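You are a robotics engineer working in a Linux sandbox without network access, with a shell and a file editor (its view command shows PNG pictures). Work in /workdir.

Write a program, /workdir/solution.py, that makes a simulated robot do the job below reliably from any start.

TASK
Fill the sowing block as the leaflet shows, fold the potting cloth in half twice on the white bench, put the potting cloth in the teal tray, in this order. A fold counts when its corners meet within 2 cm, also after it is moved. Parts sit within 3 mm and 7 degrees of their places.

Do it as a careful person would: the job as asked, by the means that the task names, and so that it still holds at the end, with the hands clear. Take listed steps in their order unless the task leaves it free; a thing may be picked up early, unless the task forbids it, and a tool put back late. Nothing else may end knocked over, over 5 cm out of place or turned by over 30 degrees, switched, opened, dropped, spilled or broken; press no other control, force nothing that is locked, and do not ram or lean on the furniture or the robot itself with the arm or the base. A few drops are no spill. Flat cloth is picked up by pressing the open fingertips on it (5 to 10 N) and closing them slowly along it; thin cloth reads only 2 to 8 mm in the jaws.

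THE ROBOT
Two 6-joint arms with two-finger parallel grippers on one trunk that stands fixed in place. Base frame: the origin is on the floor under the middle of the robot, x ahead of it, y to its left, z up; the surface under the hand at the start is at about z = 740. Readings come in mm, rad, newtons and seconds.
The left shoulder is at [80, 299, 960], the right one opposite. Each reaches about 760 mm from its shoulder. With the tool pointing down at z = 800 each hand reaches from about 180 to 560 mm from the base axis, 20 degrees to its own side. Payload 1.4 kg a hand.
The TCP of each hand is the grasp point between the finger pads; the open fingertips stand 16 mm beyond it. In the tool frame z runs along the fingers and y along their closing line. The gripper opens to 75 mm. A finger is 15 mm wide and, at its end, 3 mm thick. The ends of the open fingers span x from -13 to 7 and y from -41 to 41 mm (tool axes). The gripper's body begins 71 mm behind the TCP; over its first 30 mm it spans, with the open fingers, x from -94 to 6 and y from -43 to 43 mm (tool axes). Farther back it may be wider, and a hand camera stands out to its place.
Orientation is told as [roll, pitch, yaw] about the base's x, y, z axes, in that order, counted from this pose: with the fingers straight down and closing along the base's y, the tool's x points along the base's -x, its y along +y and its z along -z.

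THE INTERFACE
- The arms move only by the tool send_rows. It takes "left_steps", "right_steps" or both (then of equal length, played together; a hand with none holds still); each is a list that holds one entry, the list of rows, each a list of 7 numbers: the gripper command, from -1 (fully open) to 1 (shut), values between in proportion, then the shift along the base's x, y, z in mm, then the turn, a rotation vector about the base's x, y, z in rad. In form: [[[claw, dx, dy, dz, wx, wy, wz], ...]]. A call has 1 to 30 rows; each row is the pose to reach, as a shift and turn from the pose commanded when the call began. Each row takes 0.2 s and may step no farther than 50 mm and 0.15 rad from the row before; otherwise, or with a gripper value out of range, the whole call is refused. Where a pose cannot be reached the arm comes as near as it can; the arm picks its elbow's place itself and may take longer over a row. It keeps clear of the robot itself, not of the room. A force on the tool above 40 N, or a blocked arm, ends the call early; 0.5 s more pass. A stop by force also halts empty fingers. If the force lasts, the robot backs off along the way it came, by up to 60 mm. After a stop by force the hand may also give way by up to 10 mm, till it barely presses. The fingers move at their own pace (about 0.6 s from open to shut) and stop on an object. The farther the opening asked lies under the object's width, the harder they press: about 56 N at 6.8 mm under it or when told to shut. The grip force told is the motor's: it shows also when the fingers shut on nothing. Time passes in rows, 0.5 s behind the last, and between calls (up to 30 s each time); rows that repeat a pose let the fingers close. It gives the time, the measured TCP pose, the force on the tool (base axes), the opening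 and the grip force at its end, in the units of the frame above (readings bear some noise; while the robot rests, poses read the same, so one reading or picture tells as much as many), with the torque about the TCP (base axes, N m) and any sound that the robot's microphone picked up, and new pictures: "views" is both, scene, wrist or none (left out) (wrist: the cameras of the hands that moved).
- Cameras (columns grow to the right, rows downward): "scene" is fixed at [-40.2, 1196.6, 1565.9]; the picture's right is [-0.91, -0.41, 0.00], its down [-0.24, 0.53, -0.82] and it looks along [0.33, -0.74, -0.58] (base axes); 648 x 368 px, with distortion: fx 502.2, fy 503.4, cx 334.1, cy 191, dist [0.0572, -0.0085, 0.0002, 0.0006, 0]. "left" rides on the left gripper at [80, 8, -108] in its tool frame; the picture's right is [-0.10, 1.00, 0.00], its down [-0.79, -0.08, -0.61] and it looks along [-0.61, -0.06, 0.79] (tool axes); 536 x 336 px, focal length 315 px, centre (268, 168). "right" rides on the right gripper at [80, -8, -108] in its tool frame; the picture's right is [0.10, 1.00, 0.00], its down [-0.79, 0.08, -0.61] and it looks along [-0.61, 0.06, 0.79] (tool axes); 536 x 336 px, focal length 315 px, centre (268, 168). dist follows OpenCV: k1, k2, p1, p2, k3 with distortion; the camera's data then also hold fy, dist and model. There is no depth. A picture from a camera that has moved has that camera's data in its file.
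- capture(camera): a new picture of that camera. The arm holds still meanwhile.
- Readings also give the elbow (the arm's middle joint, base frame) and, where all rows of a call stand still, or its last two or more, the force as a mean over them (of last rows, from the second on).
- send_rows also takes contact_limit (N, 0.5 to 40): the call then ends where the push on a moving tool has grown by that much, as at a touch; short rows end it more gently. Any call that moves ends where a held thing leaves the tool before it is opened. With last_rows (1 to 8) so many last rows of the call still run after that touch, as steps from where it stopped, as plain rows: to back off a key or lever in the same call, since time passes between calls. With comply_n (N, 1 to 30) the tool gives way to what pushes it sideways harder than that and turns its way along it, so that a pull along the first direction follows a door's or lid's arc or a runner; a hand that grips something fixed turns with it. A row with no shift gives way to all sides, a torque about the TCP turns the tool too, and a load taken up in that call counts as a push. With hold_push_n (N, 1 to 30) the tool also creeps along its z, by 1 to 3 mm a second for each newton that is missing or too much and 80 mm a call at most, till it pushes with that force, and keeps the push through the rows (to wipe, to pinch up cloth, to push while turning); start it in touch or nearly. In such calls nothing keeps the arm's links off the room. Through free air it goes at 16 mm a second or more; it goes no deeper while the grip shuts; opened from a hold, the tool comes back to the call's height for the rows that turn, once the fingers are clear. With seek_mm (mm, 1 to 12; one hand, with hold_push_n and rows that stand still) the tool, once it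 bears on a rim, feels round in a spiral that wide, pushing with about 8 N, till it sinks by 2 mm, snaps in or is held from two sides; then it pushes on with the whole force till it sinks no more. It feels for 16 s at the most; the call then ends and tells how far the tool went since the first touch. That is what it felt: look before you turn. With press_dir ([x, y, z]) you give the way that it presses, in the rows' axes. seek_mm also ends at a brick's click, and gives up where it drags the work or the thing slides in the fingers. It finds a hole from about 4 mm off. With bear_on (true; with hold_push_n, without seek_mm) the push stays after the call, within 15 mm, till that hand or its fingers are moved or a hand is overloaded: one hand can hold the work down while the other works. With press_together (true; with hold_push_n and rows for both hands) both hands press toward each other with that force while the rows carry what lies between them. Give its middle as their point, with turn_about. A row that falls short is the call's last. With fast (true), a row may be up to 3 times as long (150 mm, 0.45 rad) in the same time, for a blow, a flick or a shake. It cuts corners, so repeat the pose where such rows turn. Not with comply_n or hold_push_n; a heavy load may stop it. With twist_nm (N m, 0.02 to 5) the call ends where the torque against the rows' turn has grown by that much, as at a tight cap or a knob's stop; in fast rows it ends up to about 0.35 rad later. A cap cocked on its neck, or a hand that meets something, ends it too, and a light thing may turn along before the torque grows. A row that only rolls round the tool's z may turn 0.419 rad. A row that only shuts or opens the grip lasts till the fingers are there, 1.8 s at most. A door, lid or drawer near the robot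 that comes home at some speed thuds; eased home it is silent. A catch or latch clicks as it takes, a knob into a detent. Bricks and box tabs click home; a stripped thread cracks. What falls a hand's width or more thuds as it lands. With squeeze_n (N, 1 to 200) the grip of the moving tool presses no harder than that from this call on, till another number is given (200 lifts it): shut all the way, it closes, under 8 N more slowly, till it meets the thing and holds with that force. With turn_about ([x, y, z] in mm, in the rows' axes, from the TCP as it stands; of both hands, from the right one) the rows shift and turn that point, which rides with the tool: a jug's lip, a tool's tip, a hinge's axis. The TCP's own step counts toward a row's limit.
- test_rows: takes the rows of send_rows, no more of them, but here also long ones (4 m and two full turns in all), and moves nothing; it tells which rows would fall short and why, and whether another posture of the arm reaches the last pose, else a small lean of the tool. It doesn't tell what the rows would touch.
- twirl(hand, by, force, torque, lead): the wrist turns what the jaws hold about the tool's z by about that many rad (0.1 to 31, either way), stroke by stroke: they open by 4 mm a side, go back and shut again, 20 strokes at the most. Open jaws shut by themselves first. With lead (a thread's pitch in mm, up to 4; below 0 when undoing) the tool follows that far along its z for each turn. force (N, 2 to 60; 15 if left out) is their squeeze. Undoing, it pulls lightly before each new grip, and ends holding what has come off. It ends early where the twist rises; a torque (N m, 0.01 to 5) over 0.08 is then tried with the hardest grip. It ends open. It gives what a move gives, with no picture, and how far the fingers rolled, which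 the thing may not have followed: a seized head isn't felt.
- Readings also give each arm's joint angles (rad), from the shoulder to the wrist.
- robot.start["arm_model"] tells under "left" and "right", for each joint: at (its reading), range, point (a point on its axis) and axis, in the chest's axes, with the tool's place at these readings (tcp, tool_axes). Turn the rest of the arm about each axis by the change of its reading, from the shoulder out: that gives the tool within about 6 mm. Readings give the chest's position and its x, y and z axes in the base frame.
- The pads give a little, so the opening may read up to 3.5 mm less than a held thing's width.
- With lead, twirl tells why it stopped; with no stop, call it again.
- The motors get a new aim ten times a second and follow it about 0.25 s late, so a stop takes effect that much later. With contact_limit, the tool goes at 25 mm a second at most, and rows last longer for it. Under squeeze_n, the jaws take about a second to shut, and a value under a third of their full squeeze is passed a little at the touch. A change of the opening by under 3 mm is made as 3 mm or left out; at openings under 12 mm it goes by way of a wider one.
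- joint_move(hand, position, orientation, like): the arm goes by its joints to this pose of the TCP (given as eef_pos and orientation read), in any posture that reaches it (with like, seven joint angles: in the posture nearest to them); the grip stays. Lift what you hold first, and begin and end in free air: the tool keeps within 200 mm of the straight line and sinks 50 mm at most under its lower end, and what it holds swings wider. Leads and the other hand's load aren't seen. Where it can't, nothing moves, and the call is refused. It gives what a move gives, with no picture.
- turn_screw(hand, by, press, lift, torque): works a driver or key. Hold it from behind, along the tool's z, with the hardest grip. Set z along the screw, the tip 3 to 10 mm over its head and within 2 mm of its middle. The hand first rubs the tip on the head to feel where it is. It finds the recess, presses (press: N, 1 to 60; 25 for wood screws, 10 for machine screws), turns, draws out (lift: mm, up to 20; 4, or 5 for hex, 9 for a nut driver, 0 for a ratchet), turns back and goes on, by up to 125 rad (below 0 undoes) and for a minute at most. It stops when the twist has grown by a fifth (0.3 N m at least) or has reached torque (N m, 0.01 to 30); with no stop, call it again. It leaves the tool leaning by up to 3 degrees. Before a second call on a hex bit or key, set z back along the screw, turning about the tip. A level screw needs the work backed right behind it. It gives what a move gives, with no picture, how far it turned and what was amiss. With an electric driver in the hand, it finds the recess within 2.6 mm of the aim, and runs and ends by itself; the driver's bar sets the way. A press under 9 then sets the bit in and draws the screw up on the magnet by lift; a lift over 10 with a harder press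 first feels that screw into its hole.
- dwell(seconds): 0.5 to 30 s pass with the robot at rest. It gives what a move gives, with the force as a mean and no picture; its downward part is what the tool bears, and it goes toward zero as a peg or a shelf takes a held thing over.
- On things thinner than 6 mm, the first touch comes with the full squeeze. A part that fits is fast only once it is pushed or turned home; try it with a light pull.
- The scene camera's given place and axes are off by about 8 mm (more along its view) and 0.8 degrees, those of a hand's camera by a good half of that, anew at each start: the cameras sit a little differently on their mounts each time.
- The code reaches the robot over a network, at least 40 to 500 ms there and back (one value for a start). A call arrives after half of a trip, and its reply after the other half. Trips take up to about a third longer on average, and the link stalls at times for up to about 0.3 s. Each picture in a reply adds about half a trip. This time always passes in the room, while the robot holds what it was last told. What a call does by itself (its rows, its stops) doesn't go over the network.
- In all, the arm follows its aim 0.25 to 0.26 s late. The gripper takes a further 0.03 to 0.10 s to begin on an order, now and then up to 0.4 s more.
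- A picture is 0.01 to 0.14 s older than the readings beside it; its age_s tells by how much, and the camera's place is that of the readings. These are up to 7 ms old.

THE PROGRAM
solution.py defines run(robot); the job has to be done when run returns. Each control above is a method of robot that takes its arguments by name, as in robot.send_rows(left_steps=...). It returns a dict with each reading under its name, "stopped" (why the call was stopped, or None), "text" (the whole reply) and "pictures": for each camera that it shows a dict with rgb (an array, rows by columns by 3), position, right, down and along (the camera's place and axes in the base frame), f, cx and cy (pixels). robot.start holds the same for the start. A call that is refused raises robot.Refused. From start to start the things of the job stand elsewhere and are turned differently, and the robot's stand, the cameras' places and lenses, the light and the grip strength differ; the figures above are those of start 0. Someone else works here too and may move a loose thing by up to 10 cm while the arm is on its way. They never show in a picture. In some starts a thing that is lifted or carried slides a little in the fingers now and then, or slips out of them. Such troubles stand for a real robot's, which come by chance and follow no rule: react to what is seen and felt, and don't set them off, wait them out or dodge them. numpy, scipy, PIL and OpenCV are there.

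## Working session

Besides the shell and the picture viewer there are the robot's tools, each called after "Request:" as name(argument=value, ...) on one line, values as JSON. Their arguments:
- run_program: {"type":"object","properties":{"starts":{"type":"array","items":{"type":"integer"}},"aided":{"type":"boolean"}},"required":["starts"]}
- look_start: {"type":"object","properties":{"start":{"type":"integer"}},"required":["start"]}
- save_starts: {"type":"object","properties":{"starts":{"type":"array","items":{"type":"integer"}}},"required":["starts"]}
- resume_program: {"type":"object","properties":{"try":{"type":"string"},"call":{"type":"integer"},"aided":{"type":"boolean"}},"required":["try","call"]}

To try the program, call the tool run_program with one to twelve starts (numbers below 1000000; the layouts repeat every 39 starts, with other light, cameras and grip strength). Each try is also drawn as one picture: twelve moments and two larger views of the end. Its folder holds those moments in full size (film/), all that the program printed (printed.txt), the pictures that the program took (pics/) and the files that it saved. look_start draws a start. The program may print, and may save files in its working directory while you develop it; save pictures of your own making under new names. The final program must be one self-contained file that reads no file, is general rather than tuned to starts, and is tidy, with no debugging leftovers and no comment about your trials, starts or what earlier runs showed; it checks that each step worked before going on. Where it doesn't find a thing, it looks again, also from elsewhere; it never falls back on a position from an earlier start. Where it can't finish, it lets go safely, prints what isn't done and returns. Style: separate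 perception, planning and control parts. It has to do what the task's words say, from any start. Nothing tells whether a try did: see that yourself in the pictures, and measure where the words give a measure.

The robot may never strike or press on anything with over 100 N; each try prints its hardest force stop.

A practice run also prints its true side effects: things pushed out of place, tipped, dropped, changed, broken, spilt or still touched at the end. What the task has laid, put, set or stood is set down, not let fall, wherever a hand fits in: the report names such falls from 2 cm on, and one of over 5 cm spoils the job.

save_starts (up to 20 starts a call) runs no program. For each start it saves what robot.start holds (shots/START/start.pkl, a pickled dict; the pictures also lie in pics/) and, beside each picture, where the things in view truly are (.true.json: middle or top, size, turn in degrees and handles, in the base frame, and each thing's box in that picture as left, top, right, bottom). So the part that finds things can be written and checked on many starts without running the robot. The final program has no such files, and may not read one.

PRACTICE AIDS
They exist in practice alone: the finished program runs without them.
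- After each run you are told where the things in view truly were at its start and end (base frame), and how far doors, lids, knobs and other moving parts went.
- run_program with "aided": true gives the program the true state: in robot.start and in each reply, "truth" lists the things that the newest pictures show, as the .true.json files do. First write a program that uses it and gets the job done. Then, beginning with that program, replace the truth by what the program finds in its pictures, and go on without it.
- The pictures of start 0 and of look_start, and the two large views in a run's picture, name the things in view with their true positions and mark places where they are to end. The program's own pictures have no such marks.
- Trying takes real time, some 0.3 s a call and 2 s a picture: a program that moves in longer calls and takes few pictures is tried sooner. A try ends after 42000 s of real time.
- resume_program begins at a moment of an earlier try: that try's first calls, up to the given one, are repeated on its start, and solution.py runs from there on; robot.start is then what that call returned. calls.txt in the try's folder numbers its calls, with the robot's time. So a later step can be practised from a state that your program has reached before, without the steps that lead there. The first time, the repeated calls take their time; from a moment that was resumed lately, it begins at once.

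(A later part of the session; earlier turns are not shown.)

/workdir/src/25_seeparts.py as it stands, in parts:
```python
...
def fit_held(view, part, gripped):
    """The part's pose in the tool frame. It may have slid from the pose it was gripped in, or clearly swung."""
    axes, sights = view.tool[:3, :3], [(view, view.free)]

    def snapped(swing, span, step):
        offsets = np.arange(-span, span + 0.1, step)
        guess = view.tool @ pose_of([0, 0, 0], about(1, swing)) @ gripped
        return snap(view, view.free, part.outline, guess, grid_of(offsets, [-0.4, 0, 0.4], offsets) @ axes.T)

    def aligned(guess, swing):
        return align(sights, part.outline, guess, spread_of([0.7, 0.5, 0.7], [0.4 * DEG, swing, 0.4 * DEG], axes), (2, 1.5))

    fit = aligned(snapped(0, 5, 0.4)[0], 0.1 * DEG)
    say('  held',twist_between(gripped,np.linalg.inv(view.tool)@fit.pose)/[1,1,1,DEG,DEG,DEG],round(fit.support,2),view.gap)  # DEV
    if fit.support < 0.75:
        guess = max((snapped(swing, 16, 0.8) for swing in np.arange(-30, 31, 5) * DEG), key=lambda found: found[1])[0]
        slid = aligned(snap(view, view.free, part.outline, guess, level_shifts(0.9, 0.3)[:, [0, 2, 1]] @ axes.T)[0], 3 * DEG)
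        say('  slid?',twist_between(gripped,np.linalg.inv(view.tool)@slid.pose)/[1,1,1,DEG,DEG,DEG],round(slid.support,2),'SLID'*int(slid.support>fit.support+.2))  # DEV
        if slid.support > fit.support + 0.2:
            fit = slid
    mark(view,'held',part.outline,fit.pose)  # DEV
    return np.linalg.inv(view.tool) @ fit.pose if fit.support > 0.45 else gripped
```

```bash
cd /workdir && cat src/40_plan.py src/44_grasps.py src/60_control.py
```

```text
# ======================================================================================================
# Planning: reach, clearance, ways and viewpoints
# ======================================================================================================

CARRY_HEIGHT = 850.0


def reachable(kinematics, joints):
    return ((joints > kinematics.LIMITS[:, 0]) & (joints < kinematics.LIMITS[:, 1])).all(-1)


def segment_distance(points, start, end):
    span = end - start
    share = np.clip(((points - start) * span).sum(-1) / (span * span).sum(-1), 0, 1)
    return np.linalg.norm(points - start - span * share[..., None], axis=-1)


def body_clearance(kinematics, joints, gap=45.0):
    """Room between the hand and the robot's trunk and the arm's own links."""
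    fingers = [[x, side * (gap / 2 + y), z, radius] for side in (1, -1)
               for x, y, z, radius in ((0, 0, 10, 6), (0, 4, -18, 6), (-5, 12, -55, 11), (-9, 8, -80, 15), (-79, 8, -77, 15))]
    balls = np.array([*fingers, [90, 0, -122, 22], [45, 0, -122, 8], [-44, 0, -115, 36]])
    centres = apply(kinematics.forward(joints), balls[:, :3])
    chain = kinematics.chain(joints)[..., None, :]
    trunk = np.linalg.norm(np.maximum(np.abs(centres - TRUNK_MIDDLE) - TRUNK_HALF, 0), axis=-1)
    foot = segment_distance(centres, kinematics.base - 100 * UP, kinematics.base) - 38
    upper = segment_distance(centres, chain[..., 0, :, :], chain[..., 1, :, :]) - 42
    fore = segment_distance(centres, chain[..., 1, :, :], chain[..., 2, :, :]) - 38
    return (np.minimum.reduce([trunk, foot, upper, fore]) - balls[:, 3]).min(-1)


def joint_way(kinematics, start, end, step=40.0):
    """Evenly spaced joint values after start up to end, in steps that one row can take."""
    poses = kinematics.forward(np.linspace(start, end, 13))
    shift = np.linalg.norm(np.diff(poses[:, :3, 3], axis=0), axis=1).max()
    turn = np.linalg.norm(rotvec(poses[1:, :3, :3] @ np.swapaxes(poses[:-1, :3, :3], 1, 2)), axis=1).max()
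    return np.linspace(start, end, int(12 * max(shift / step, turn / 0.125)) + 2)[1:]


class Lookouts:
    """Postures of an arm from which its camera looks down on the bench from a safe height."""

    def __init__(self, rig):
        self.rig, kinematics = rig, rig.kinematics
        side = np.sign(kinematics.base[1])
        table = grid_of(np.arange(220, 541, 53), side * np.arange(-40, 641, 68), (895, 940, 985, 1030),
                        np.arange(-120, 121, 20) * DEG, np.arange(-22, 45, 11) * DEG)
        joints = kinematics.inverse(tool_pose(table[:, :3], table[:, 3], table[:, 4]))
        joints = joints[reachable(kinematics, joints) & (joints[:, 2] > 0.5)]
        self.joints = joints[body_clearance(kinematics, joints) > 35]

    def sight(self, points, gap, postures=None, load=()):
        """For each posture and point: 1 if seen from close by, less from afar or at a slant, 0 if hidden."""
        lens, cameras = self.rig.lens, self.rig.tool(self.joints if postures is None else postures) @ self.rig.mount
        seen = sample(lens.free_of(self.rig.mount, [*Hand.hulls(gap), *load], 18), lens.project(cameras, points))
        rays = cameras[:, None, :3, 3] - points
        distance = np.linalg.norm(rays, axis=2)
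        behind_trunk = (points[:, 0] + rays[..., 0] * (860 - points[:, 2]) / rays[..., 2]) < 178
        for hull in load:
            seen *= apply(cameras @ np.linalg.inv(self.rig.mount), hull)[..., 2:].min(1) > CARRY_HEIGHT - 6
        return seen * ~behind_trunk * soft(distance, 800, 330) * soft(rays[..., 2] / distance, 0.3, 0.55)

    def covering(self, points, gap, count, taken=(), load=()):
        """Postures that together show the points best, each unlike the others and those taken before."""
        sight, need, chosen = self.sight(points, gap, load=load), np.ones(len(points)), list(taken)
        for _ in range(count):
            novelty = np.ones(len(sight))
            for joints in chosen:
                novelty *= 1 - 0.7 * np.exp(-((self.joints - joints)**2).sum(1))
            best = (sight @ need * novelty).argmax()
            need *= 1 - 0.65 * sight[best]
            chosen.append(self.joints[best])
        return chosen[len(taken):]

    def near(self, points, gap, joints, load=()):
        """The given posture if it shows the points well, or else a similar one that does."""
        postures = np.r_[[joints], self.joints]
        apart = np.linalg.norm((postures - joints) * [2, 1.5, 1, 1, 1.5, 0.7], axis=1)
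        rating = self.sight(points, gap, postures, load).mean(1) - 0.2 * apart - 0.15 * (apart > 0)
        return postures[rating.argmax()]

    def spread(self, points, gap, count, taken):
        """Postures that show nearly all of the points and lie far apart in the joints."""
        sight = self.sight(points, gap).mean(1)
        pool, chosen = self.joints[sight > 0.72 * sight.max()], list(taken)
        for _ in range(count):
            apart = np.linalg.norm((pool[:, None] - np.array(chosen)) * [1.5, 1.5, 1, 1, 1.5, 0.7], axis=2)
            chosen.append(pool[apart.min(1).argmax()])
        return chosen[len(taken):]


def shortest_tour(start, stops):
    stops, tour = list(stops), [start]
    while stops:
        tour.append(stops.pop(int(np.argmin([np.abs(stop - tour[-1]).max() for stop in stops]))))
    return tour[1:]


def high_way(kinematics, start, end, load=(), floor=CARRY_HEIGHT):
    """Joint values from one raised posture to another, bowed upward to keep the hand and its load above floor."""
    way, balls = joint_way(kinematics, start, end), np.array([*Hand.balls(40), *([*point, 0] for hull in load for point in hull)])
    bow = np.sin(np.linspace(0, np.pi, len(way) + 1)[1:, None])
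    best = (-np.inf, way)
    for back, out in itertools.product((0, 0.1, 0.2, 0.35), (0, 0.25, 0.5)):
        trial = way + bow * [0, -back, 0, -out, 0, 0]
        height = (apply(kinematics.forward(trial), balls[:, :3])[..., 2] - balls[:, 3]).min(1)
        room = min(height.min() - min(floor, height[0], height[-1]) + 2, body_clearance(kinematics, trial).min() - 20, 0)
        if room > best[0]:
            best = (room, trial)
    stops = np.r_[[start], best[1]]
    return np.concatenate([joint_way(kinematics, a, b, 48) for a, b in zip(stops, stops[1:])])


# ======================================================================================================
# Planning: taking and placing parts
# ======================================================================================================

SLANTS = np.arange(-140, 141, 5) * DEG


class Obstacles:
    """The bench, the block and the parts, as the hand must keep clear of them."""

    def __init__(self, block, places):
        self.block, self.places = block, places

    def clearance(self, tools, balls, with_block=True):
        """Least room around balls that ride with each tool pose."""
        centres = apply(tools, balls[:, :3]).reshape(-1, 3)
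        room = np.full(len(centres), 60.0)
        low = np.flatnonzero(centres[:, 2] - np.resize(balls[:, 3], len(centres)) < BENCH + 120)
        centres = centres[low]
        if with_block:
            room[low] = np.minimum(centres[:, 2] - BENCH + 4, Block.distance(apply(np.linalg.inv(self.block), centres)) + 6)
        for part, pose in self.places.items():
            near = np.flatnonzero(np.linalg.norm(centres - apply(pose, [0, 0, 40]), axis=1) < 110)
            distance = part.distance(apply(np.linalg.inv(pose), centres[near]))
            room[low[near]] = np.minimum(room[low[near]], distance)
        room = room.reshape(tools.shape[:-2] + (-1,))
        return np.where(room < 60, room - balls[:, 3], 60).min(-1)


@dataclass(eq=False)
class Access:
    """A way for the hand to a part's place: tool poses from the place up to where the part can be carried."""

    poses: np.ndarray
    slant: float
    gap: float
    room: float
    merit: float


def jaw_gap(part, height):
    """The width of the part where fingers with their TCP at this height touch it."""
    return 2 * part.radius(np.linspace(height - Hand.TIP, height + 35, 30)).max()


def accesses(rig, obstacles, part, place, height, slants, in_hole=False):
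    """The free ways to a place, best first, for a part held at this height and at these slants to the fingers."""
    axis, grip = place[:3, 2], apply(place, [0, 0, height])
    grip[2] = max(grip[2], BENCH + Hand.TIP + 3)
    bearing = heading(grip - rig.kinematics.base)
    if axis[2] > 0.95:
        yaws = bearing + np.arange(-130, 131, 10) * DEG
    else:
        yaws = heading(axis) + np.array([0, np.pi])
    slant, yaw, backing = grid_of(slants, yaws, (-0.65, -0.3, 0, 0.35, 0.8)).T
    tilt = slant - np.arctan2(about(2, yaw)[..., 0] @ axis, axis[2])
    keep = (np.abs(tilt - 5 * DEG) < 58 * DEG) & (np.abs(backing - tilt) < 0.45)
    slant, yaw, backing, tilt = (values[keep] for values in (slant, yaw, backing, tilt))
    ahead = about(2, yaw)[..., 0]
    straight = Block.HOLE_DEPTH + 7 if in_hole else 8
    rise = CARRY_HEIGHT - part.hull(place)[:, 2].min() + 2
    rises = np.r_[0, straight / 2, np.linspace(straight, rise, 6)]
    backs = np.maximum(rises - straight, 0)[:, None] * backing[:, None, None] * ahead[:, None]
    tools = tool_pose(grip + rises[:, None] * UP - backs, yaw[:, None], tilt[:, None])
    joints = rig.joints_for(tools)
    keep = reachable(rig.kinematics, joints).all(1)
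    tools, joints, slant, yaw, backing, tilt = (values[keep] for values in (tools, joints, slant, yaw, backing, tilt))
    if not len(tools):
        return []
    body_room = body_clearance(rig.kinematics, joints).min(1)
    load_room = obstacles.clearance(pose_of(tools[:, 2:, :3, 3] - grip), part.balls(place), with_block=False).min(1)
    comfort = (3 * soft(joints[..., 2].min(1), 0.36, 0.7) + 2 * soft(np.abs(joints[..., 5]).max(1), 1.93, 1.6)
               + 8 * soft(body_room, 0, 25) - 1.2 * np.abs(wrap(yaw - bearing)) - 3 * np.abs(backing - tilt)
               - 3 * np.abs(tilt - 0.1) - 6 * soft(np.abs(tilt), 0.5, 1.0))
    found = []
    for spare, worth in ((18, 0), (11, -2.5)):
        gap = jaw_gap(part, height) + spare
        rooms = np.minimum(obstacles.clearance(tools, Hand.balls(gap)).min(1), load_room + 2)
        merits = np.minimum(rooms, 12) + np.minimum(rooms, 25) / 8 + comfort + worth
        found += [Access(tools[k], slant[k], gap, rooms[k], merits[k]) for k in np.flatnonzero((rooms > 3) & (body_room > 4))]
    return sorted(found, key=lambda access: -access.merit)


def onward(sources, targets):
    """The sources whose slant one of the targets shares, those with the best pair first."""
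    best = {access.slant: access.merit for access in reversed(targets)}
    return sorted((access for access in sources if access.slant in best),
                  key=lambda access: -2 * min(access.merit, best[access.slant]) - access.merit - best[access.slant])


def seat_of(block, part):
    return block @ pose_of(Block.HOLES[part.hole] - Block.HOLE_DEPTH * UP)


def centred(held, height):
    """A part's pose in the tool frame once the jaws have pushed its axis into their middle plane."""
    axis = unit(held[:3, 2] * [1, 0, 1])
    return pose_of(apply(held, height * UP) * [1, 0, 1] - height * axis, about(1, np.arctan2(axis[0], axis[2])))


def placing(tool, held, place):
    """The tool pose near the given one that puts a held part at a place."""
    turn = np.cross(tool[:3, :3] @ held[:3, 2], place[:3, 2])
    axes = rot(unit(turn) * np.arcsin(np.linalg.norm(turn))) @ tool[:3, :3]
    return pose_of(place[:3, 3] - axes @ held[:3, 3], axes)


def free_spots(obstacles, rig, avoided=(), count=3):
    """Places on the bare bench, in easy reach, where a part can be stood for a new grip."""
    spots = grid_of(np.arange(330, 561, 15), np.arange(150, 511, 15), [BENCH])
    local = apply(np.linalg.inv(obstacles.block), spots)
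    room = np.where(spots[:, 0] < obstacles.block[0, 3], Block.distance(local), 0)
    for pose in obstacles.places.values():
        room = np.minimum(room, segment_distance(spots, pose[:3, 3], apply(pose, [0, 0, 80])) - 15)
    for point in avoided:
        room = np.minimum(room, np.linalg.norm(spots - point, axis=1) - 90)
    reach = np.linalg.norm((spots - rig.kinematics.base)[:, :2], axis=1)
    return peaks(pose_of(spots), np.minimum(room, 80) - np.abs(reach - 340) / 4 + 200, count, 50)


class Router:
    """Plans the moves that bring a part to its hole: straight, or by standing it down or laying it down for a new grip."""

    def __init__(self, rig, obstacles, part):
        self.rig, self.obstacles, self.part = rig, obstacles, part
        self.seat = seat_of(obstacles.block, part)

    def ways(self, place, height=None, slants=SLANTS):
        return accesses(self.rig, self.obstacles, self.part, place, height or self.part.grip, slants, place is self.seat)

    def goals(self, aside_from=None):
        """Places with their ways, nearest to the job's end first; only spots on the bench when it is to go aside from a point."""
        spots = free_spots(self.obstacles, self.rig, [] if aside_from is None else [aside_from])
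        seats, stands = self.ways(self.seat), []
        if aside_from is None:
            yield self.seat, seats
        for spot in spots:
            ways = self.ways(spot)
            if onward(ways, seats):
                stands += ways
                yield spot, ways
        for spot, yaw in itertools.product(spots[:2], np.arange(4) * np.pi / 2):
            place = spot @ pose_of([0, 0, 0], about(2, yaw)) @ self.part.lying()
            ways = self.ways(place)
            if onward(ways, sorted(stands, key=lambda way: -way.merit)):
                yield place, ways

    def takes(self, place, aside_from=None):
        """Ways to take the part from its place, best first."""
        sources = self.ways(place)
        for _, targets in self.goals(aside_from) if sources else ():
            yield from onward(sources, targets)[:12]

    def puts(self, held, aside_from=None):
        """Places to put the held part, and ways there, best first."""
        axis = held[:3, 2]
        for place, _ in self.goals(aside_from):
            for way in self.ways(place, -held[:3, 3] @ axis, [np.arctan2(-axis[0], -axis[2])])[:12]:
                yield place, way


# ======================================================================================================
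# Control
# ======================================================================================================

class Arm:
    """One arm's readings and commands. The command leads the wanted joints by the lag that friction causes.

    The load is a list of hulls in the tool frame.
    """

    FRICTION = np.array([1.5, 4.0, 2.0, 0.7, 1.0, 1.2]) / 1000

    def __init__(self, start, side):
        self.side, self.rig = side, Rig(start, side)
        self.kinematics = self.rig.kinematics
        self.touching = True
        self.read(start)
        self.take_stock()
        self.opening, self.load = self.gap, []

    def read(self, reply):
        self.joints = self.kinematics.inverse(read_pose(reply, self.side))
        self.gap = reply[self.side + "_finger_gap"]
        self.force = np.array(reply[self.side + "_contact_force"])
        if not self.touching:
            self.lag = self.command - self.joints

    def take_stock(self):
        """Go on from where the arm stands, as the robot does after a call that ended early."""
        self.command, self.lag, self.drift = self.joints, np.zeros(6), np.zeros(6)

    @property
    def pose(self):
        return self.rig.tool(self.joints)

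    @property
    def wanted(self):
        return self.command - self.lag

    @property
    def goal(self):
        return self.rig.tool(self.wanted)

    def rows(self, commands, gaps):
        origin = self.kinematics.forward(self.command)
        return [[float(np.clip(1 - 2 * gap / Hand.OPEN, -1, 1)), *map(float, twist_between(origin, pose))]
                for pose, gap in zip(self.kinematics.forward(commands), gaps)]


class Body:
    """Moves the arms and takes their pictures."""

    def __init__(self, robot):
        self.robot = robot
        self.left, self.right = self.arms = Arm(robot.start, "left"), Arm(robot.start, "right")

    def read(self, reply):
        for arm in self.arms:
            arm.read(reply)
        return reply

    def play(self, ways, gaps=None, rest=0, touching=False, **options):
        """Lead arms through wanted joint values while their fingers go evenly to new gaps.

        Tells whether all rows ran. In free air the lag is measured anew at the end.
        """
        count = max(len(way) for way in ways.values())
        tracks = {}
        for arm, way in ways.items():
            way = np.r_[way, np.repeat(way[-1:], count + rest - len(way), 0)]
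            ahead = way[np.minimum(np.arange(len(way)) + 1, len(way) - 1)] - np.r_[[arm.wanted], way[:-1]]
            lags = []
            for step in ahead:
                drift = np.where(np.abs(step) > 0.0004, np.sign(step), arm.drift)
                arm.lag, arm.drift = arm.lag + arm.FRICTION * (drift - arm.drift), drift
                lags.append(arm.lag)
            gap = (gaps or {}).get(arm, arm.opening)
            tracks[arm] = way + lags, np.interp(np.arange(1, len(way) + 1), [0, count], [arm.opening, gap])
        for first in range(0, count + rest, 30):
            part = {arm: (commands[first:first + 30], widths[first:first + 30]) for arm, (commands, widths) in tracks.items()}
            steps = {arm.side + "_steps": [arm.rows(*part[arm])] for arm in part}
            reply = self.robot.send_rows(views="none", **steps, **options)
            for arm, (commands, widths) in part.items():
                arm.command, arm.opening, arm.touching = commands[-1], widths[-1], touching
            self.read(reply)
            if reply["stopped"] or "out of reach" in reply["text"]:
                for arm in part:
                    arm.take_stock()
                return False
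        return True

    def allows(self, arm, poses):
        """Whether the robot finds these tool poses within its reach and clear of itself."""
        rows = arm.rows(arm.rig.joints_for(poses), [arm.opening] * len(poses))
        return "short" not in self.robot.test_rows(**{arm.side + "_steps": [rows]})["text"]

    def follow(self, arm, poses, step=30.0, gap=None, **options):
        """Move the tool in straight lines through poses."""
        stops = [arm.goal, *poses]
        way = arm.rig.joints_for(np.array([pose for a, b in zip(stops, stops[1:]) for pose in poses_between(a, b, step)]))
        return self.play({arm: way}, None if gap is None else {arm: gap}, **options)

    def travel(self, arm, joints, gap=None):
        """Go from one raised posture to another."""
        if np.abs(joints - arm.wanted).max() < 0.02 and gap in (None, arm.opening):
            return True
        return self.play({arm: high_way(arm.kinematics, arm.wanted, joints, arm.load)}, None if gap is None else {arm: gap}, rest=1)

    def settle(self, arm, pose, point, across=0.6, upright=2.0, tries=6):
        """Correct the arm till a point that rides with the tool is where the pose puts it; tells whether it is.

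        Small level misses are left to the wrist, whose friction throws the tool off least.
        """
        for _ in range(tries):
            miss = apply(arm.pose, point) - apply(pose, point)
            say('   settle',miss,twist_between(pose,arm.pose)[3:]/DEG)  # DEV
            if np.hypot(*miss[:2]) < across and abs(miss[2]) < upright:
                return True
            steps = np.eye(6)[3:5] * 0.001
            slopes = (apply(arm.rig.tool(arm.joints + steps), point) - apply(arm.pose, point)).T
            turns = np.linalg.solve(slopes[:2], -0.85 * miss[:2])
            if abs(miss[2] + slopes[2] @ turns) < upright and np.abs(turns).max() < 25:
                self.play({arm: (arm.wanted + turns @ steps)[None]}, rest=1)
            else:
                self.follow(arm, [nudged(arm.pose, 0.8 * twist_between(arm.pose, pose))], 3.0, rest=1)
        return False

    def grip(self, arm, gap, force=200):
        """Open or shut the fingers, and tell the gap that they reach."""
        self.play({arm: arm.wanted[None]}, {arm: gap}, rest=1, touching=True, squeeze_n=force)
        return arm.gap

    def look(self, arm):
        """A picture taken at rest."""
        for _ in range(3):
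            before = arm.pose
            self.read(self.robot.dwell(seconds=0.5))
            if np.abs(twist_between(before, arm.pose) * [1, 1, 1, 150, 150, 150]).max() < 1.0:
                break
        return View(self.robot.capture(camera=arm.side)["pictures"][arm.side], arm.rig, arm.joints, arm.gap, arm.load)
```

```bash
cd /workdir && cat src/70_survey.py src/74_fill.py; cat dev/x4.py dev/devhead.py dev/build.sh dev/tr.sh dev/pic.py
```

```text
# ======================================================================================================
# The job
# ======================================================================================================

class Workplace:
    """What is known of the things on the bench, and the looking that keeps it up to date."""

    def __init__(self, robot):
        self.body = Body(robot)
        self.left, self.right = self.body.arms
        self.lookouts = {arm: Lookouts(arm.rig) for arm in self.body.arms}
        self.block, self.places, self.seated = None, {}, []
        self.first_views = [View(robot.start["pictures"][arm.side], arm.rig, arm.joints, arm.gap) for arm in self.body.arms]

    def park(self, arm):
        side = np.sign(arm.kinematics.base[1])
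        self.body.travel(arm, arm.kinematics.inverse(tool_pose([270, side * 520, 980], side * 0.5, 0.1)))

    def look_from(self, arm, joints, gap=0.0):
        self.body.travel(arm, joints, None if arm.load else gap)
        return self.body.look(arm)

    def fit_mounts(self):
        for arm, view in zip(self.body.arms, self.first_views):
            others = iter(self.lookouts[arm].covering(np.array([[400, arm.kinematics.base[1], BENCH]]), Hand.OPEN, 3))
            while not arm.rig.fit_mount(view):
                joints = next(others, None)
                if joints is None:
                    raise Failure(f"the {arm.side} camera does not show its fingers")
                view = self.look_from(arm, joints, Hand.OPEN)

    def sight_block(self, view):
        """The empty block in a picture of a camera that may be some degrees off; None if it is not there."""
        def fits():
            if self.block is not None:
                yield align([(view, view.free)], Block.outline, self.block, spread_of(25, 4 * DEG), (9, 6, 4, 3, 2, 1.5))
                yield find_block(view, lambda pose: view.free, self.block[:2, 3], 60, heading(self.block[:3, 0]) + np.arange(-12, 13, 3) * DEG)
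            yield find_block(view, lambda pose: view.free, np.array([590, 330]), 240, np.arange(0, 180, 4) * DEG, (0, np.pi))

        return next((fit for fit in fits() if fit.support > 0.72 and fit.count > 200), None)

    def survey(self):
        """Find the block and calibrate both arms on it; gives the left camera's pictures."""
        self.fit_mounts()
        rigs, sightings, views = [arm.rig for arm in self.body.arms], [], []

        def note(view):
            views.append(view)
            fit = self.sight_block(view)
            if fit is not None:
                sightings.append(Sighting(view, fit))
                self.block, misses = calibrate(rigs, sightings, fit.pose)
                say('block',round(fit.support,2),fit.count,'misses',misses.round(1))  # DEV

        self.park(self.right)
        area = grid_of(np.arange(450, 760, 40), np.arange(120, 600, 40), [Block.TOP])
        for joints in self.lookouts[self.left].covering(area, 0.0, 5):
            if self.block is None:
                note(self.look_from(self.left, joints))
        if self.block is None:
            raise Failure("the sowing block was not found")
        for arm, count in ((self.left, 7), (self.right, 7)):
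            postures = self.lookouts[arm].spread(apply(self.block, np.r_[Block.HOLES, Block.CORNERS]), 0.0, count, [arm.joints])
            for joints in shortest_tour(arm.joints, postures):
                note(self.look_from(arm, joints))
            self.park(arm)
        self.sightings=sightings  # DEV
        for view in views:
            view.place()
        return [view for view in views if view.rig is self.left.rig]


    def obstacles(self, *without):
        places = {**self.places, **{part: seat_of(self.block, part) for part in self.seated}}
        return Obstacles(self.block, {part: pose for part, pose in places.items() if part not in without})

    def usable(self, view, part=None, before=None, block=None):
        """The pixels that neither the load nor another known part covers; with before, only parts nearer than that count."""
        eye = view.camera[:3, 3]
        reach = np.inf if before is None else np.linalg.norm(before - eye)
        places = {**self.places, **{other: seat_of(self.block if block is None else block, other) for other in self.seated}}
        hulls = [other.hull(pose) for other, pose in places.items() if other is not part and np.linalg.norm(pose[:3, 3] - eye) < reach]
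        return view.free_of(hulls + [apply(view.tool, hull) for hull in view.load])

    def find_part(self, part, views, fallen):
        """The best fit and its rating for a part that stands on the bench or, if fallen, stands or lies anywhere."""
        spots = grid_of(np.arange(165, 800, 5), np.arange(-120, 680, 5), [BENCH])
        on_block = Block.distance(apply(np.linalg.inv(self.block), spots + 10 * UP)) < 0
        spots[on_block, 2] = Block.TOP
        sights = [(view, self.usable(view, part)) for view in views]
        count = 10 if "milky" in part.materials else 4
        found = search_part(sights, part, pose_of(spots if fallen else spots[~on_block]), spread_of([5, 5, 0.5], 0.5 * DEG), count)
        if fallen and found[1] < 0.6:
            poses = np.concatenate([pose_of(spots[k % 2::2], about(2, k * np.pi / 12)) @ part.lying() for k in range(24)])
            lying = search_part(sights[-6:], part, poses, spread_of([5, 5, 2], 5 * DEG), count)
            found = max(found, lying, key=lambda entry: entry[1])
        say('found',part.name,found[0].pose[:3,3],found[0].pose[:3,2],round(found[1],2))  # DEV
        return found

    def look_over(self, points, count, taken=()):
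        arm = self.left
        postures = self.lookouts[arm].covering(points, arm.gap if arm.load else 0.0, count, [view.joints for view in taken], arm.load)
        return [self.look_from(arm, joints) for joints in shortest_tour(arm.joints, postures)]

    def look_for_parts(self, views=(), fallen=False, held=None):
        """Look the bench over till all loose parts are found, closer and from other sides where one is in doubt."""
        self.places, views = {}, list(views)
        area = grid_of(np.arange(170, 720, 30), np.arange(40, 620, 30), [BENCH + 40])
        views += self.look_over(area, 5, views)
        for needed in (0.56, 0.52, 0.47, 0.42):
            doubts = []
            for part in sorted(PARTS, key=lambda part: "milky" in part.materials):
                if part not in [*self.seated, *self.places, held]:
                    fit, rating = self.find_part(part, views, fallen or needed < 0.55)
                    if rating > needed:
                        self.places[part] = fit.pose
                    else:
                        doubts.append(part.hull(fit.pose))
            if not doubts:
                return
            views += self.look_over(area * [1, 1.25, 1] - [0, 130, 0], 3, views) + self.look_over(np.concatenate(doubts), 2, views)

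    def look_for_block(self):
        """Find the block near where it was, with whatever sits in it."""
        views = []
        for count in range(5):
            around = self.block[:3, 3] + level_shifts(120 + 20 * count, 30)
            views += self.look_over(around, 1, views)
            view = views[-1]
            yaws = heading(self.block[:3, 0]) + np.arange(-45, 46, 3) * DEG

            def usable_at(pose):
                return self.usable(view, block=pose_of([0, 0, 0]) if pose is None else pose)

            fit = align([(view, usable_at(self.block))], Block.outline, self.block, spread_of(5, DEG), (9, 6, 4, 3, 2, 1.5))
            if fit.support < 0.7:
                fit = find_block(view, usable_at, self.block[:2, 3], 140, yaws)
            say('block again',fit.pose[:3,3],round(fit.support,2),fit.count); mark(view,'block',Block.outline,fit.pose)  # DEV
            if fit.support > 0.7 and fit.count > 100:
                self.block = levelled(fit.pose)
                return views
        raise Failure("the sowing block was not found again")

    def check_seated(self):
        """Look at the block from three sides and strike off the parts that do not sit in their holes."""
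        views = self.look_for_block()
        views += self.look_over(apply(self.block, Block.HOLES + 30 * UP), 3, views)
        for part in list(self.seated):
            seat = seat_of(self.block, part)
            sights = [(view, self.usable(view, part, seat[:3, 3])) for view in views]
            fit, rating = fit_part(sights, part, seat, spread_of(2, DEG), Block.HOLE_DEPTH + 2)
            miss = twist_between(seat, fit.pose)
            say('seated',part.name,miss/[1,1,1,DEG,DEG,DEG],round(fit.support,2),round(rating,2))  # DEV
            if rating < 0.3 or np.linalg.norm(miss[:3]) > 6:
                self.seated.remove(part)
        return views

    def refit_part(self, part, view):
        """The part's pose in a close picture, or as known if too little of it shows; raises if it is not there."""
        pose = self.obstacles().places[part]
        usable = self.usable(view, part, pose[:3, 3])
        if shown_share(view, usable, part, pose) < 0.4:
            say('  refit',part.name,'hidden'); mark(view,'part',part.outline,pose,usable)  # DEV
            return pose
        sunk = (Block.HOLE_DEPTH + 2) * (part in self.seated)
        guess = snap(view, usable, lambda eye: part.outline(eye, sunk), pose, level_shifts(7, 0.5))[0]
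        fit, rating = fit_part([(view, usable)], part, guess, spread_of([2, 2, 0.7], DEG if pose[2, 2] > 0.95 else 3 * DEG), sunk)
        say('  refit',part.name,twist_between(pose,fit.pose)/[1,1,1,DEG,DEG,DEG],round(rating,2),round(fit.support,2),fit.count); mark(view,'part',part.outline,fit.pose,usable)  # DEV
        if fit.support < 0.42 or rating < 0.22:
            raise Failure(f"the {part.name} is not where it was")
        upright = fit.pose[2, 2] > np.cos(2 * DEG)
        return pose_of(fit.pose[:3, 3]) if upright else fit.pose

    def refit_block(self, view):
        """The block's pose in a close picture, which also updates its place; raises if it is not where it was."""
        usable = self.usable(view)
        fit = align([(view, usable)], Block.outline, self.block, spread_of([2, 2, 1], np.array([0.2, 0.2, 0.5]) * DEG), (9, 6, 4, 3, 2, 1.5))
        say('  block',twist_between(self.block,fit.pose)/[1,1,1,DEG,DEG,DEG],round(fit.support,2),fit.count); mark(view,'block',Block.outline,fit.pose,usable)  # DEV
        if fit.support < 0.5:
            raise Failure("the block is not where it was")
        self.block = levelled(fit.pose)
        return fit.pose


class Filling:
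    """Puts the parts into the block with the left hand."""

    SQUEEZE = 35.0
    AIMS = (0.0, 0.0, -2.5, 2.5)

    def __init__(self, workplace):
        self.workplace, self.body, self.arm = workplace, workplace.body, workplace.left
        self.part = self.gripped = self.held = self.aside_from = None
        self.misses = 0

    def router(self, part, *ignored):
        return Router(self.arm.rig, self.workplace.obstacles(part, *ignored), part)

    def allows(self, way):
        return self.body.allows(self.arm, way.poses[::-1])

    def plan_take(self, part):
        """The part to take and the way to it: the wanted one, or else a neighbour that stands in the way."""
        places = self.workplace.places
        if part not in places:
            raise Failure(f"the {part.name} was not found")
        self.aside_from = None
        for way in filter(self.allows, self.router(part).takes(places[part])):
            return part, way
        self.aside_from = places[part][:3, 3]
        near = sorted(set(places) - {part}, key=lambda other: np.linalg.norm(places[other][:3, 3] - self.aside_from))[:4]
        for other in sorted(near, key=lambda other: not any(self.router(part, other).takes(places[part]))):
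            for way in filter(self.allows, self.router(other).takes(places[other], self.aside_from)):
                return other, way
        raise Failure(f"the hand cannot get at the {part.name}")

    def look_at(self, points, way):
        """A picture of the points from the top of a way, or from near it."""
        arm = self.arm
        gap = arm.gap if arm.load else way.gap
        joints = self.workplace.lookouts[arm].near(points, gap, arm.rig.joints_for(way.poses[-1]), arm.load)
        return self.workplace.look_from(arm, joints, gap)

    def descend(self, poses):
        self.body.travel(self.arm, self.arm.rig.joints_for(poses[-1]))
        self.body.follow(self.arm, poses[-2::-1], 14.0, rest=1)

    def withdraw(self, poses):
        """Go up a way from the present height on."""
        above = poses[poses[:, 2, 3] > self.arm.pose[2, 3] + 2]
        if len(above):
            self.body.follow(self.arm, above, 14.0, rest=1)

    def note_hold(self, part, held):
        self.part, self.held = part, held
        self.arm.load = [part.hull(held)] if part else []

    def take(self, part, way):
        body, arm, workplace = self.body, self.arm, self.workplace
        planned = workplace.places[part]
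        say('take',part.name,way.poses[0][:3,3],'yaw',round(heading(-way.poses[0][:3,0])/DEG),'slant',round(way.slant/DEG),'room',round(way.room),'gap',way.gap)  # DEV

        def poses_after(view):
            workplace.places[part] = workplace.refit_part(part, view)
            return shifted(way.poses, apply(workplace.places[part], part.grip * UP) - apply(planned, part.grip * UP))

        poses = poses_after(self.look_at(part.hull(planned), way))
        try:
            self.descend(poses[3:])
            poses = poses_after(body.look(arm))
            body.follow(arm, poses[2::-1], 10.0, rest=1)
            body.settle(arm, poses[0], [0, 0, 0], 1.8, 3.0)
            gap = body.grip(arm, 0.0, self.SQUEEZE)
            if abs(gap - jaw_gap(part, part.grip) + 2) > 6:
                body.grip(arm, way.gap)
                raise Failure(f"the fingers missed the {part.name}")
            self.gripped = centred(np.linalg.inv(arm.pose) @ workplace.places.pop(part), part.grip)
            say('  gap',gap,'held',self.gripped[:3,3])  # DEV
            self.note_hold(part, self.gripped)
        finally:
            self.withdraw(poses)

    def check_hold(self, view):
        """Update how the part lies in the fingers; raises if it has left them."""
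        part = self.part
        if view.gap < 8:
            self.note_hold(None, None)
            raise Failure(f"the {part.name} slipped out of the fingers")
        self.note_hold(part, fit_held(view, part, self.gripped))
        change = twist_between(self.gripped, self.held)
        if np.linalg.norm(change[:3]) > 3.5 or abs(change[4]) > 4 * DEG:
            self.gripped = self.held
        view.load = self.arm.load

    def put(self):
        body, arm, workplace, part = self.body, self.arm, self.workplace, self.part
        self.check_hold(body.look(arm))
        router = self.router(part)
        place, way = next((put for put in router.puts(self.held, self.aside_from) if self.allows(put[1])), (None, None))
        if way is None:
            raise Failure(f"there is no place for the {part.name}")
        in_hole = place is router.seat
        say('put',part.name,in_hole,way.poses[0][:3,3],'yaw',round(heading(-way.poses[0][:3,0])/DEG),'slant',round(way.slant/DEG),'room',round(way.room))  # DEV
        aim = self.AIMS[self.misses % len(self.AIMS)] * unit(way.poses[0, :3, 0] * [1, 1, 0])

        def poses_after(view):
            self.check_hold(view)
            goal = shifted(seat_of(workplace.refit_block(view), part), aim) if in_hole else place
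            return shifted(placing(way.poses[0], self.held, goal), way.poses[:, :3, 3] - way.poses[0, :3, 3])

        sought = apply(workplace.block, np.r_[Block.HOLES, Block.CORNERS]) if in_hole else part.hull(place)
        poses = poses_after(self.look_at(sought, way))
        try:
            self.descend(poses[2:])
            poses = poses_after(body.look(arm))
            self.lower(poses, in_hole)
            body.grip(arm, way.gap)
            self.note_hold(None, None)
            self.misses = 0
            if in_hole:
                workplace.seated.append(part)
            else:
                workplace.places[part] = place
            self.withdraw(poses[:3])
            workplace.refit_part(part, body.look(arm))
        finally:
            self.withdraw(poses)

    def lower(self, poses, in_hole):
        """Set the held part down the last stretch of a way; raises if it stays on the hole's rim."""
        body, arm, foot = self.body, self.arm, self.held[:3, 3]
        if in_hole:
            body.settle(arm, shifted(poses[2], -2 * UP), foot, 0.8, 4.0)
        for height in (7, -3) if in_hole else (-3,):
            goal = shifted(poses[0], height * UP)
            body.follow(arm, [goal], 4.0, rest=1, touching=True)
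            miss = apply(arm.pose, foot) - apply(goal, foot)
            say('  down',miss,arm.force)  # DEV
            if miss[2] > 8.5 and in_hole:
                self.misses += 1
                raise Failure(f"the {self.part.name} does not go into its hole")

    def review(self):
        """Find anew where everything is."""
        views = self.workplace.check_seated()
        self.workplace.look_for_parts(views, fallen=True, held=self.part)

    def run(self):
        """Seat the parts in the leaflet's order, and go over them again at the end."""
        workplace, troubles = self.workplace, 0
        for _ in range(60):
            wanted = [part for part in PARTS if part not in workplace.seated]
            if not wanted:
                self.review()
                if len(workplace.seated) == len(PARTS):
                    return
                continue
            try:
                misses = self.misses
                if self.part is None:
                    self.take(*self.plan_take(wanted[0]))
                self.put()
            except Failure as trouble:
                say('TROUBLE',trouble)  # DEV
                troubles += 1
                if troubles > 12:
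                    raise
                if self.misses == misses:
                    self.review()
        raise Failure("the block does not get full")
def run(robot):
    robot=Recorder(robot); t=time.time()
    W=Workplace(robot); views=W.survey()
    pickle.dump(dict(block=W.block,rigs={a.side:(a.rig.errors,a.rig.mount) for a in W.body.arms}),open('cal.pkl','wb'))
    try: W.look_for_parts(views); Filling(W).run(); say('DONE',time.time()-t)
    except Exception: say('FAILED',traceback.format_exc())
    W.park(W.left)
import pickle, time, traceback
_TXT=open('log.txt','w'); _CLOCK=[0,0]
def say(*a): print(f'[{_CLOCK[0]} {_CLOCK[1]:.0f}s]',*a,file=_TXT,flush=True)
np.set_printoptions(precision=2,suppress=True,linewidth=200)
class Recorder:
    def __init__(s,robot):
        s.robot=robot; s.start=robot.start; s.Refused=robot.Refused; s.f=open('log.pkl','wb'); pickle.dump(('start',{},robot.start),s.f); s.T={}; s.note(robot.start)
    def note(s,r):
        for t in r.get('truth',[]): s.T[t['name']]=t
    def __getattr__(s,n):
        def call(**k):
            r=getattr(s.robot,n)(**k); pickle.dump((n,k,r),s.f); s.f.flush(); _CLOCK[0]+=1; _CLOCK[1]=r.get('time_s',_CLOCK[1]); s.note(r); s.last=r
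            if r.get('stopped') or (n=='send_rows' and 'out of reach' in r['text']): say('STOP',r['stopped'],r['text'][:300])
            return r
        return call
def mark(view,tag,outline=None,pose=None,usable=None,pts=()):
    im=(view.edges**2-8).clip(0,255)
    if usable is not None: im[usable<.5]=im[usable<.5]*[1,.75,1]+[20,0,20]
    im=im.clip(0,255).astype(np.uint8)
    if outline is not None: pts=apply(pose,outline(apply(np.linalg.inv(pose),view.camera[:3,3]))[0])
    for u in (view.project(np.array(pts))+.5 if len(pts) else ()):
        if 0<=u[0]<im.shape[1] and 0<=u[1]<im.shape[0]: im[int(u[1]),int(u[0])]=(0,255,255)
    cv2.imwrite(f'm{_CLOCK[0]:04d}_{tag}.jpg',np.ascontiguousarray(im[::-1,::-1,::-1]),[1,92])
#!/bin/bash
# build.sh [experiment.py] : dev build with recorder;  build.sh final : tidy build
cd /workdir
if [ "$1" = final ]; then cat src/*.py | grep -v '# DEV$' > solution.py; else
cat src/*.py dev/devhead.py > dev/lib.py
if [ -n "$1" ]; then cat dev/lib.py dev/$1 > solution.py; else cat dev/lib.py dev/devrun.py > solution.py; fi; fi
python3 -m py_compile solution.py
#!/bin/bash
# tr.sh RUN [context] : troubles of each start
for d in /workdir/runs/$1_*; do echo "== $(basename $d) $(grep -c ' put ' $d/log.txt) puts, $(tail -n1 $d/log.txt | cut -c1-14)"; grep -vE "settle|found|misses|TRUTH" $d/log.txt | grep -B${2:-1} -E "TROUBLE|FAILED|STOP|Error|SLID" | grep -v '^--' | cut -c1-170 | head -n ${3:-14}; done
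"""pic.py RUN n1 mN[:tag] RUN2 ... : raw pictures of those calls (or marks, with prefix m) -> view/a.png"""
import sys,glob; from common import *
ims=[]
for a in sys.argv[1:]:
    if '_start' in a: run=a; L=None
    elif a[0]=='m':
        n,_,t=a[1:].partition(':')
        for f in sorted(glob.glob(f'/workdir/runs/{run}/m{int(n):04d}_{t}*.jpg')): ims.append(label(cv2.imread(f)[...,::-1],run[9:]+' '+f.split('/')[-1][:-4]))
    else:
        L=L or calls(run)
        for c,p in L[int(a)][2]['pictures'].items(): ims.append(label(p['rgb'] if c=='scene' else p['rgb'][::-1,::-1],run[9:]+' '+a+c))
save('a.png',grid(ims,3 if len(ims)>4 else 2))
```

```bash
cd /workdir && sed -i "s/'SLID'\*int(slid.support>fit.support+.2))/'SLID'*int(slid.support>max(fit.support+.2,.66)))/; s/if slid.support > fit.support + 0.2:/if slid.support > max(fit.support + 0.2, 0.66):/" src/25_seeparts.py && grep -n "0.66" src/25_seeparts.py && dev/build.sh x4.py
```

```text
108:        if slid.support > max(fit.support + 0.2, 0.66):
```

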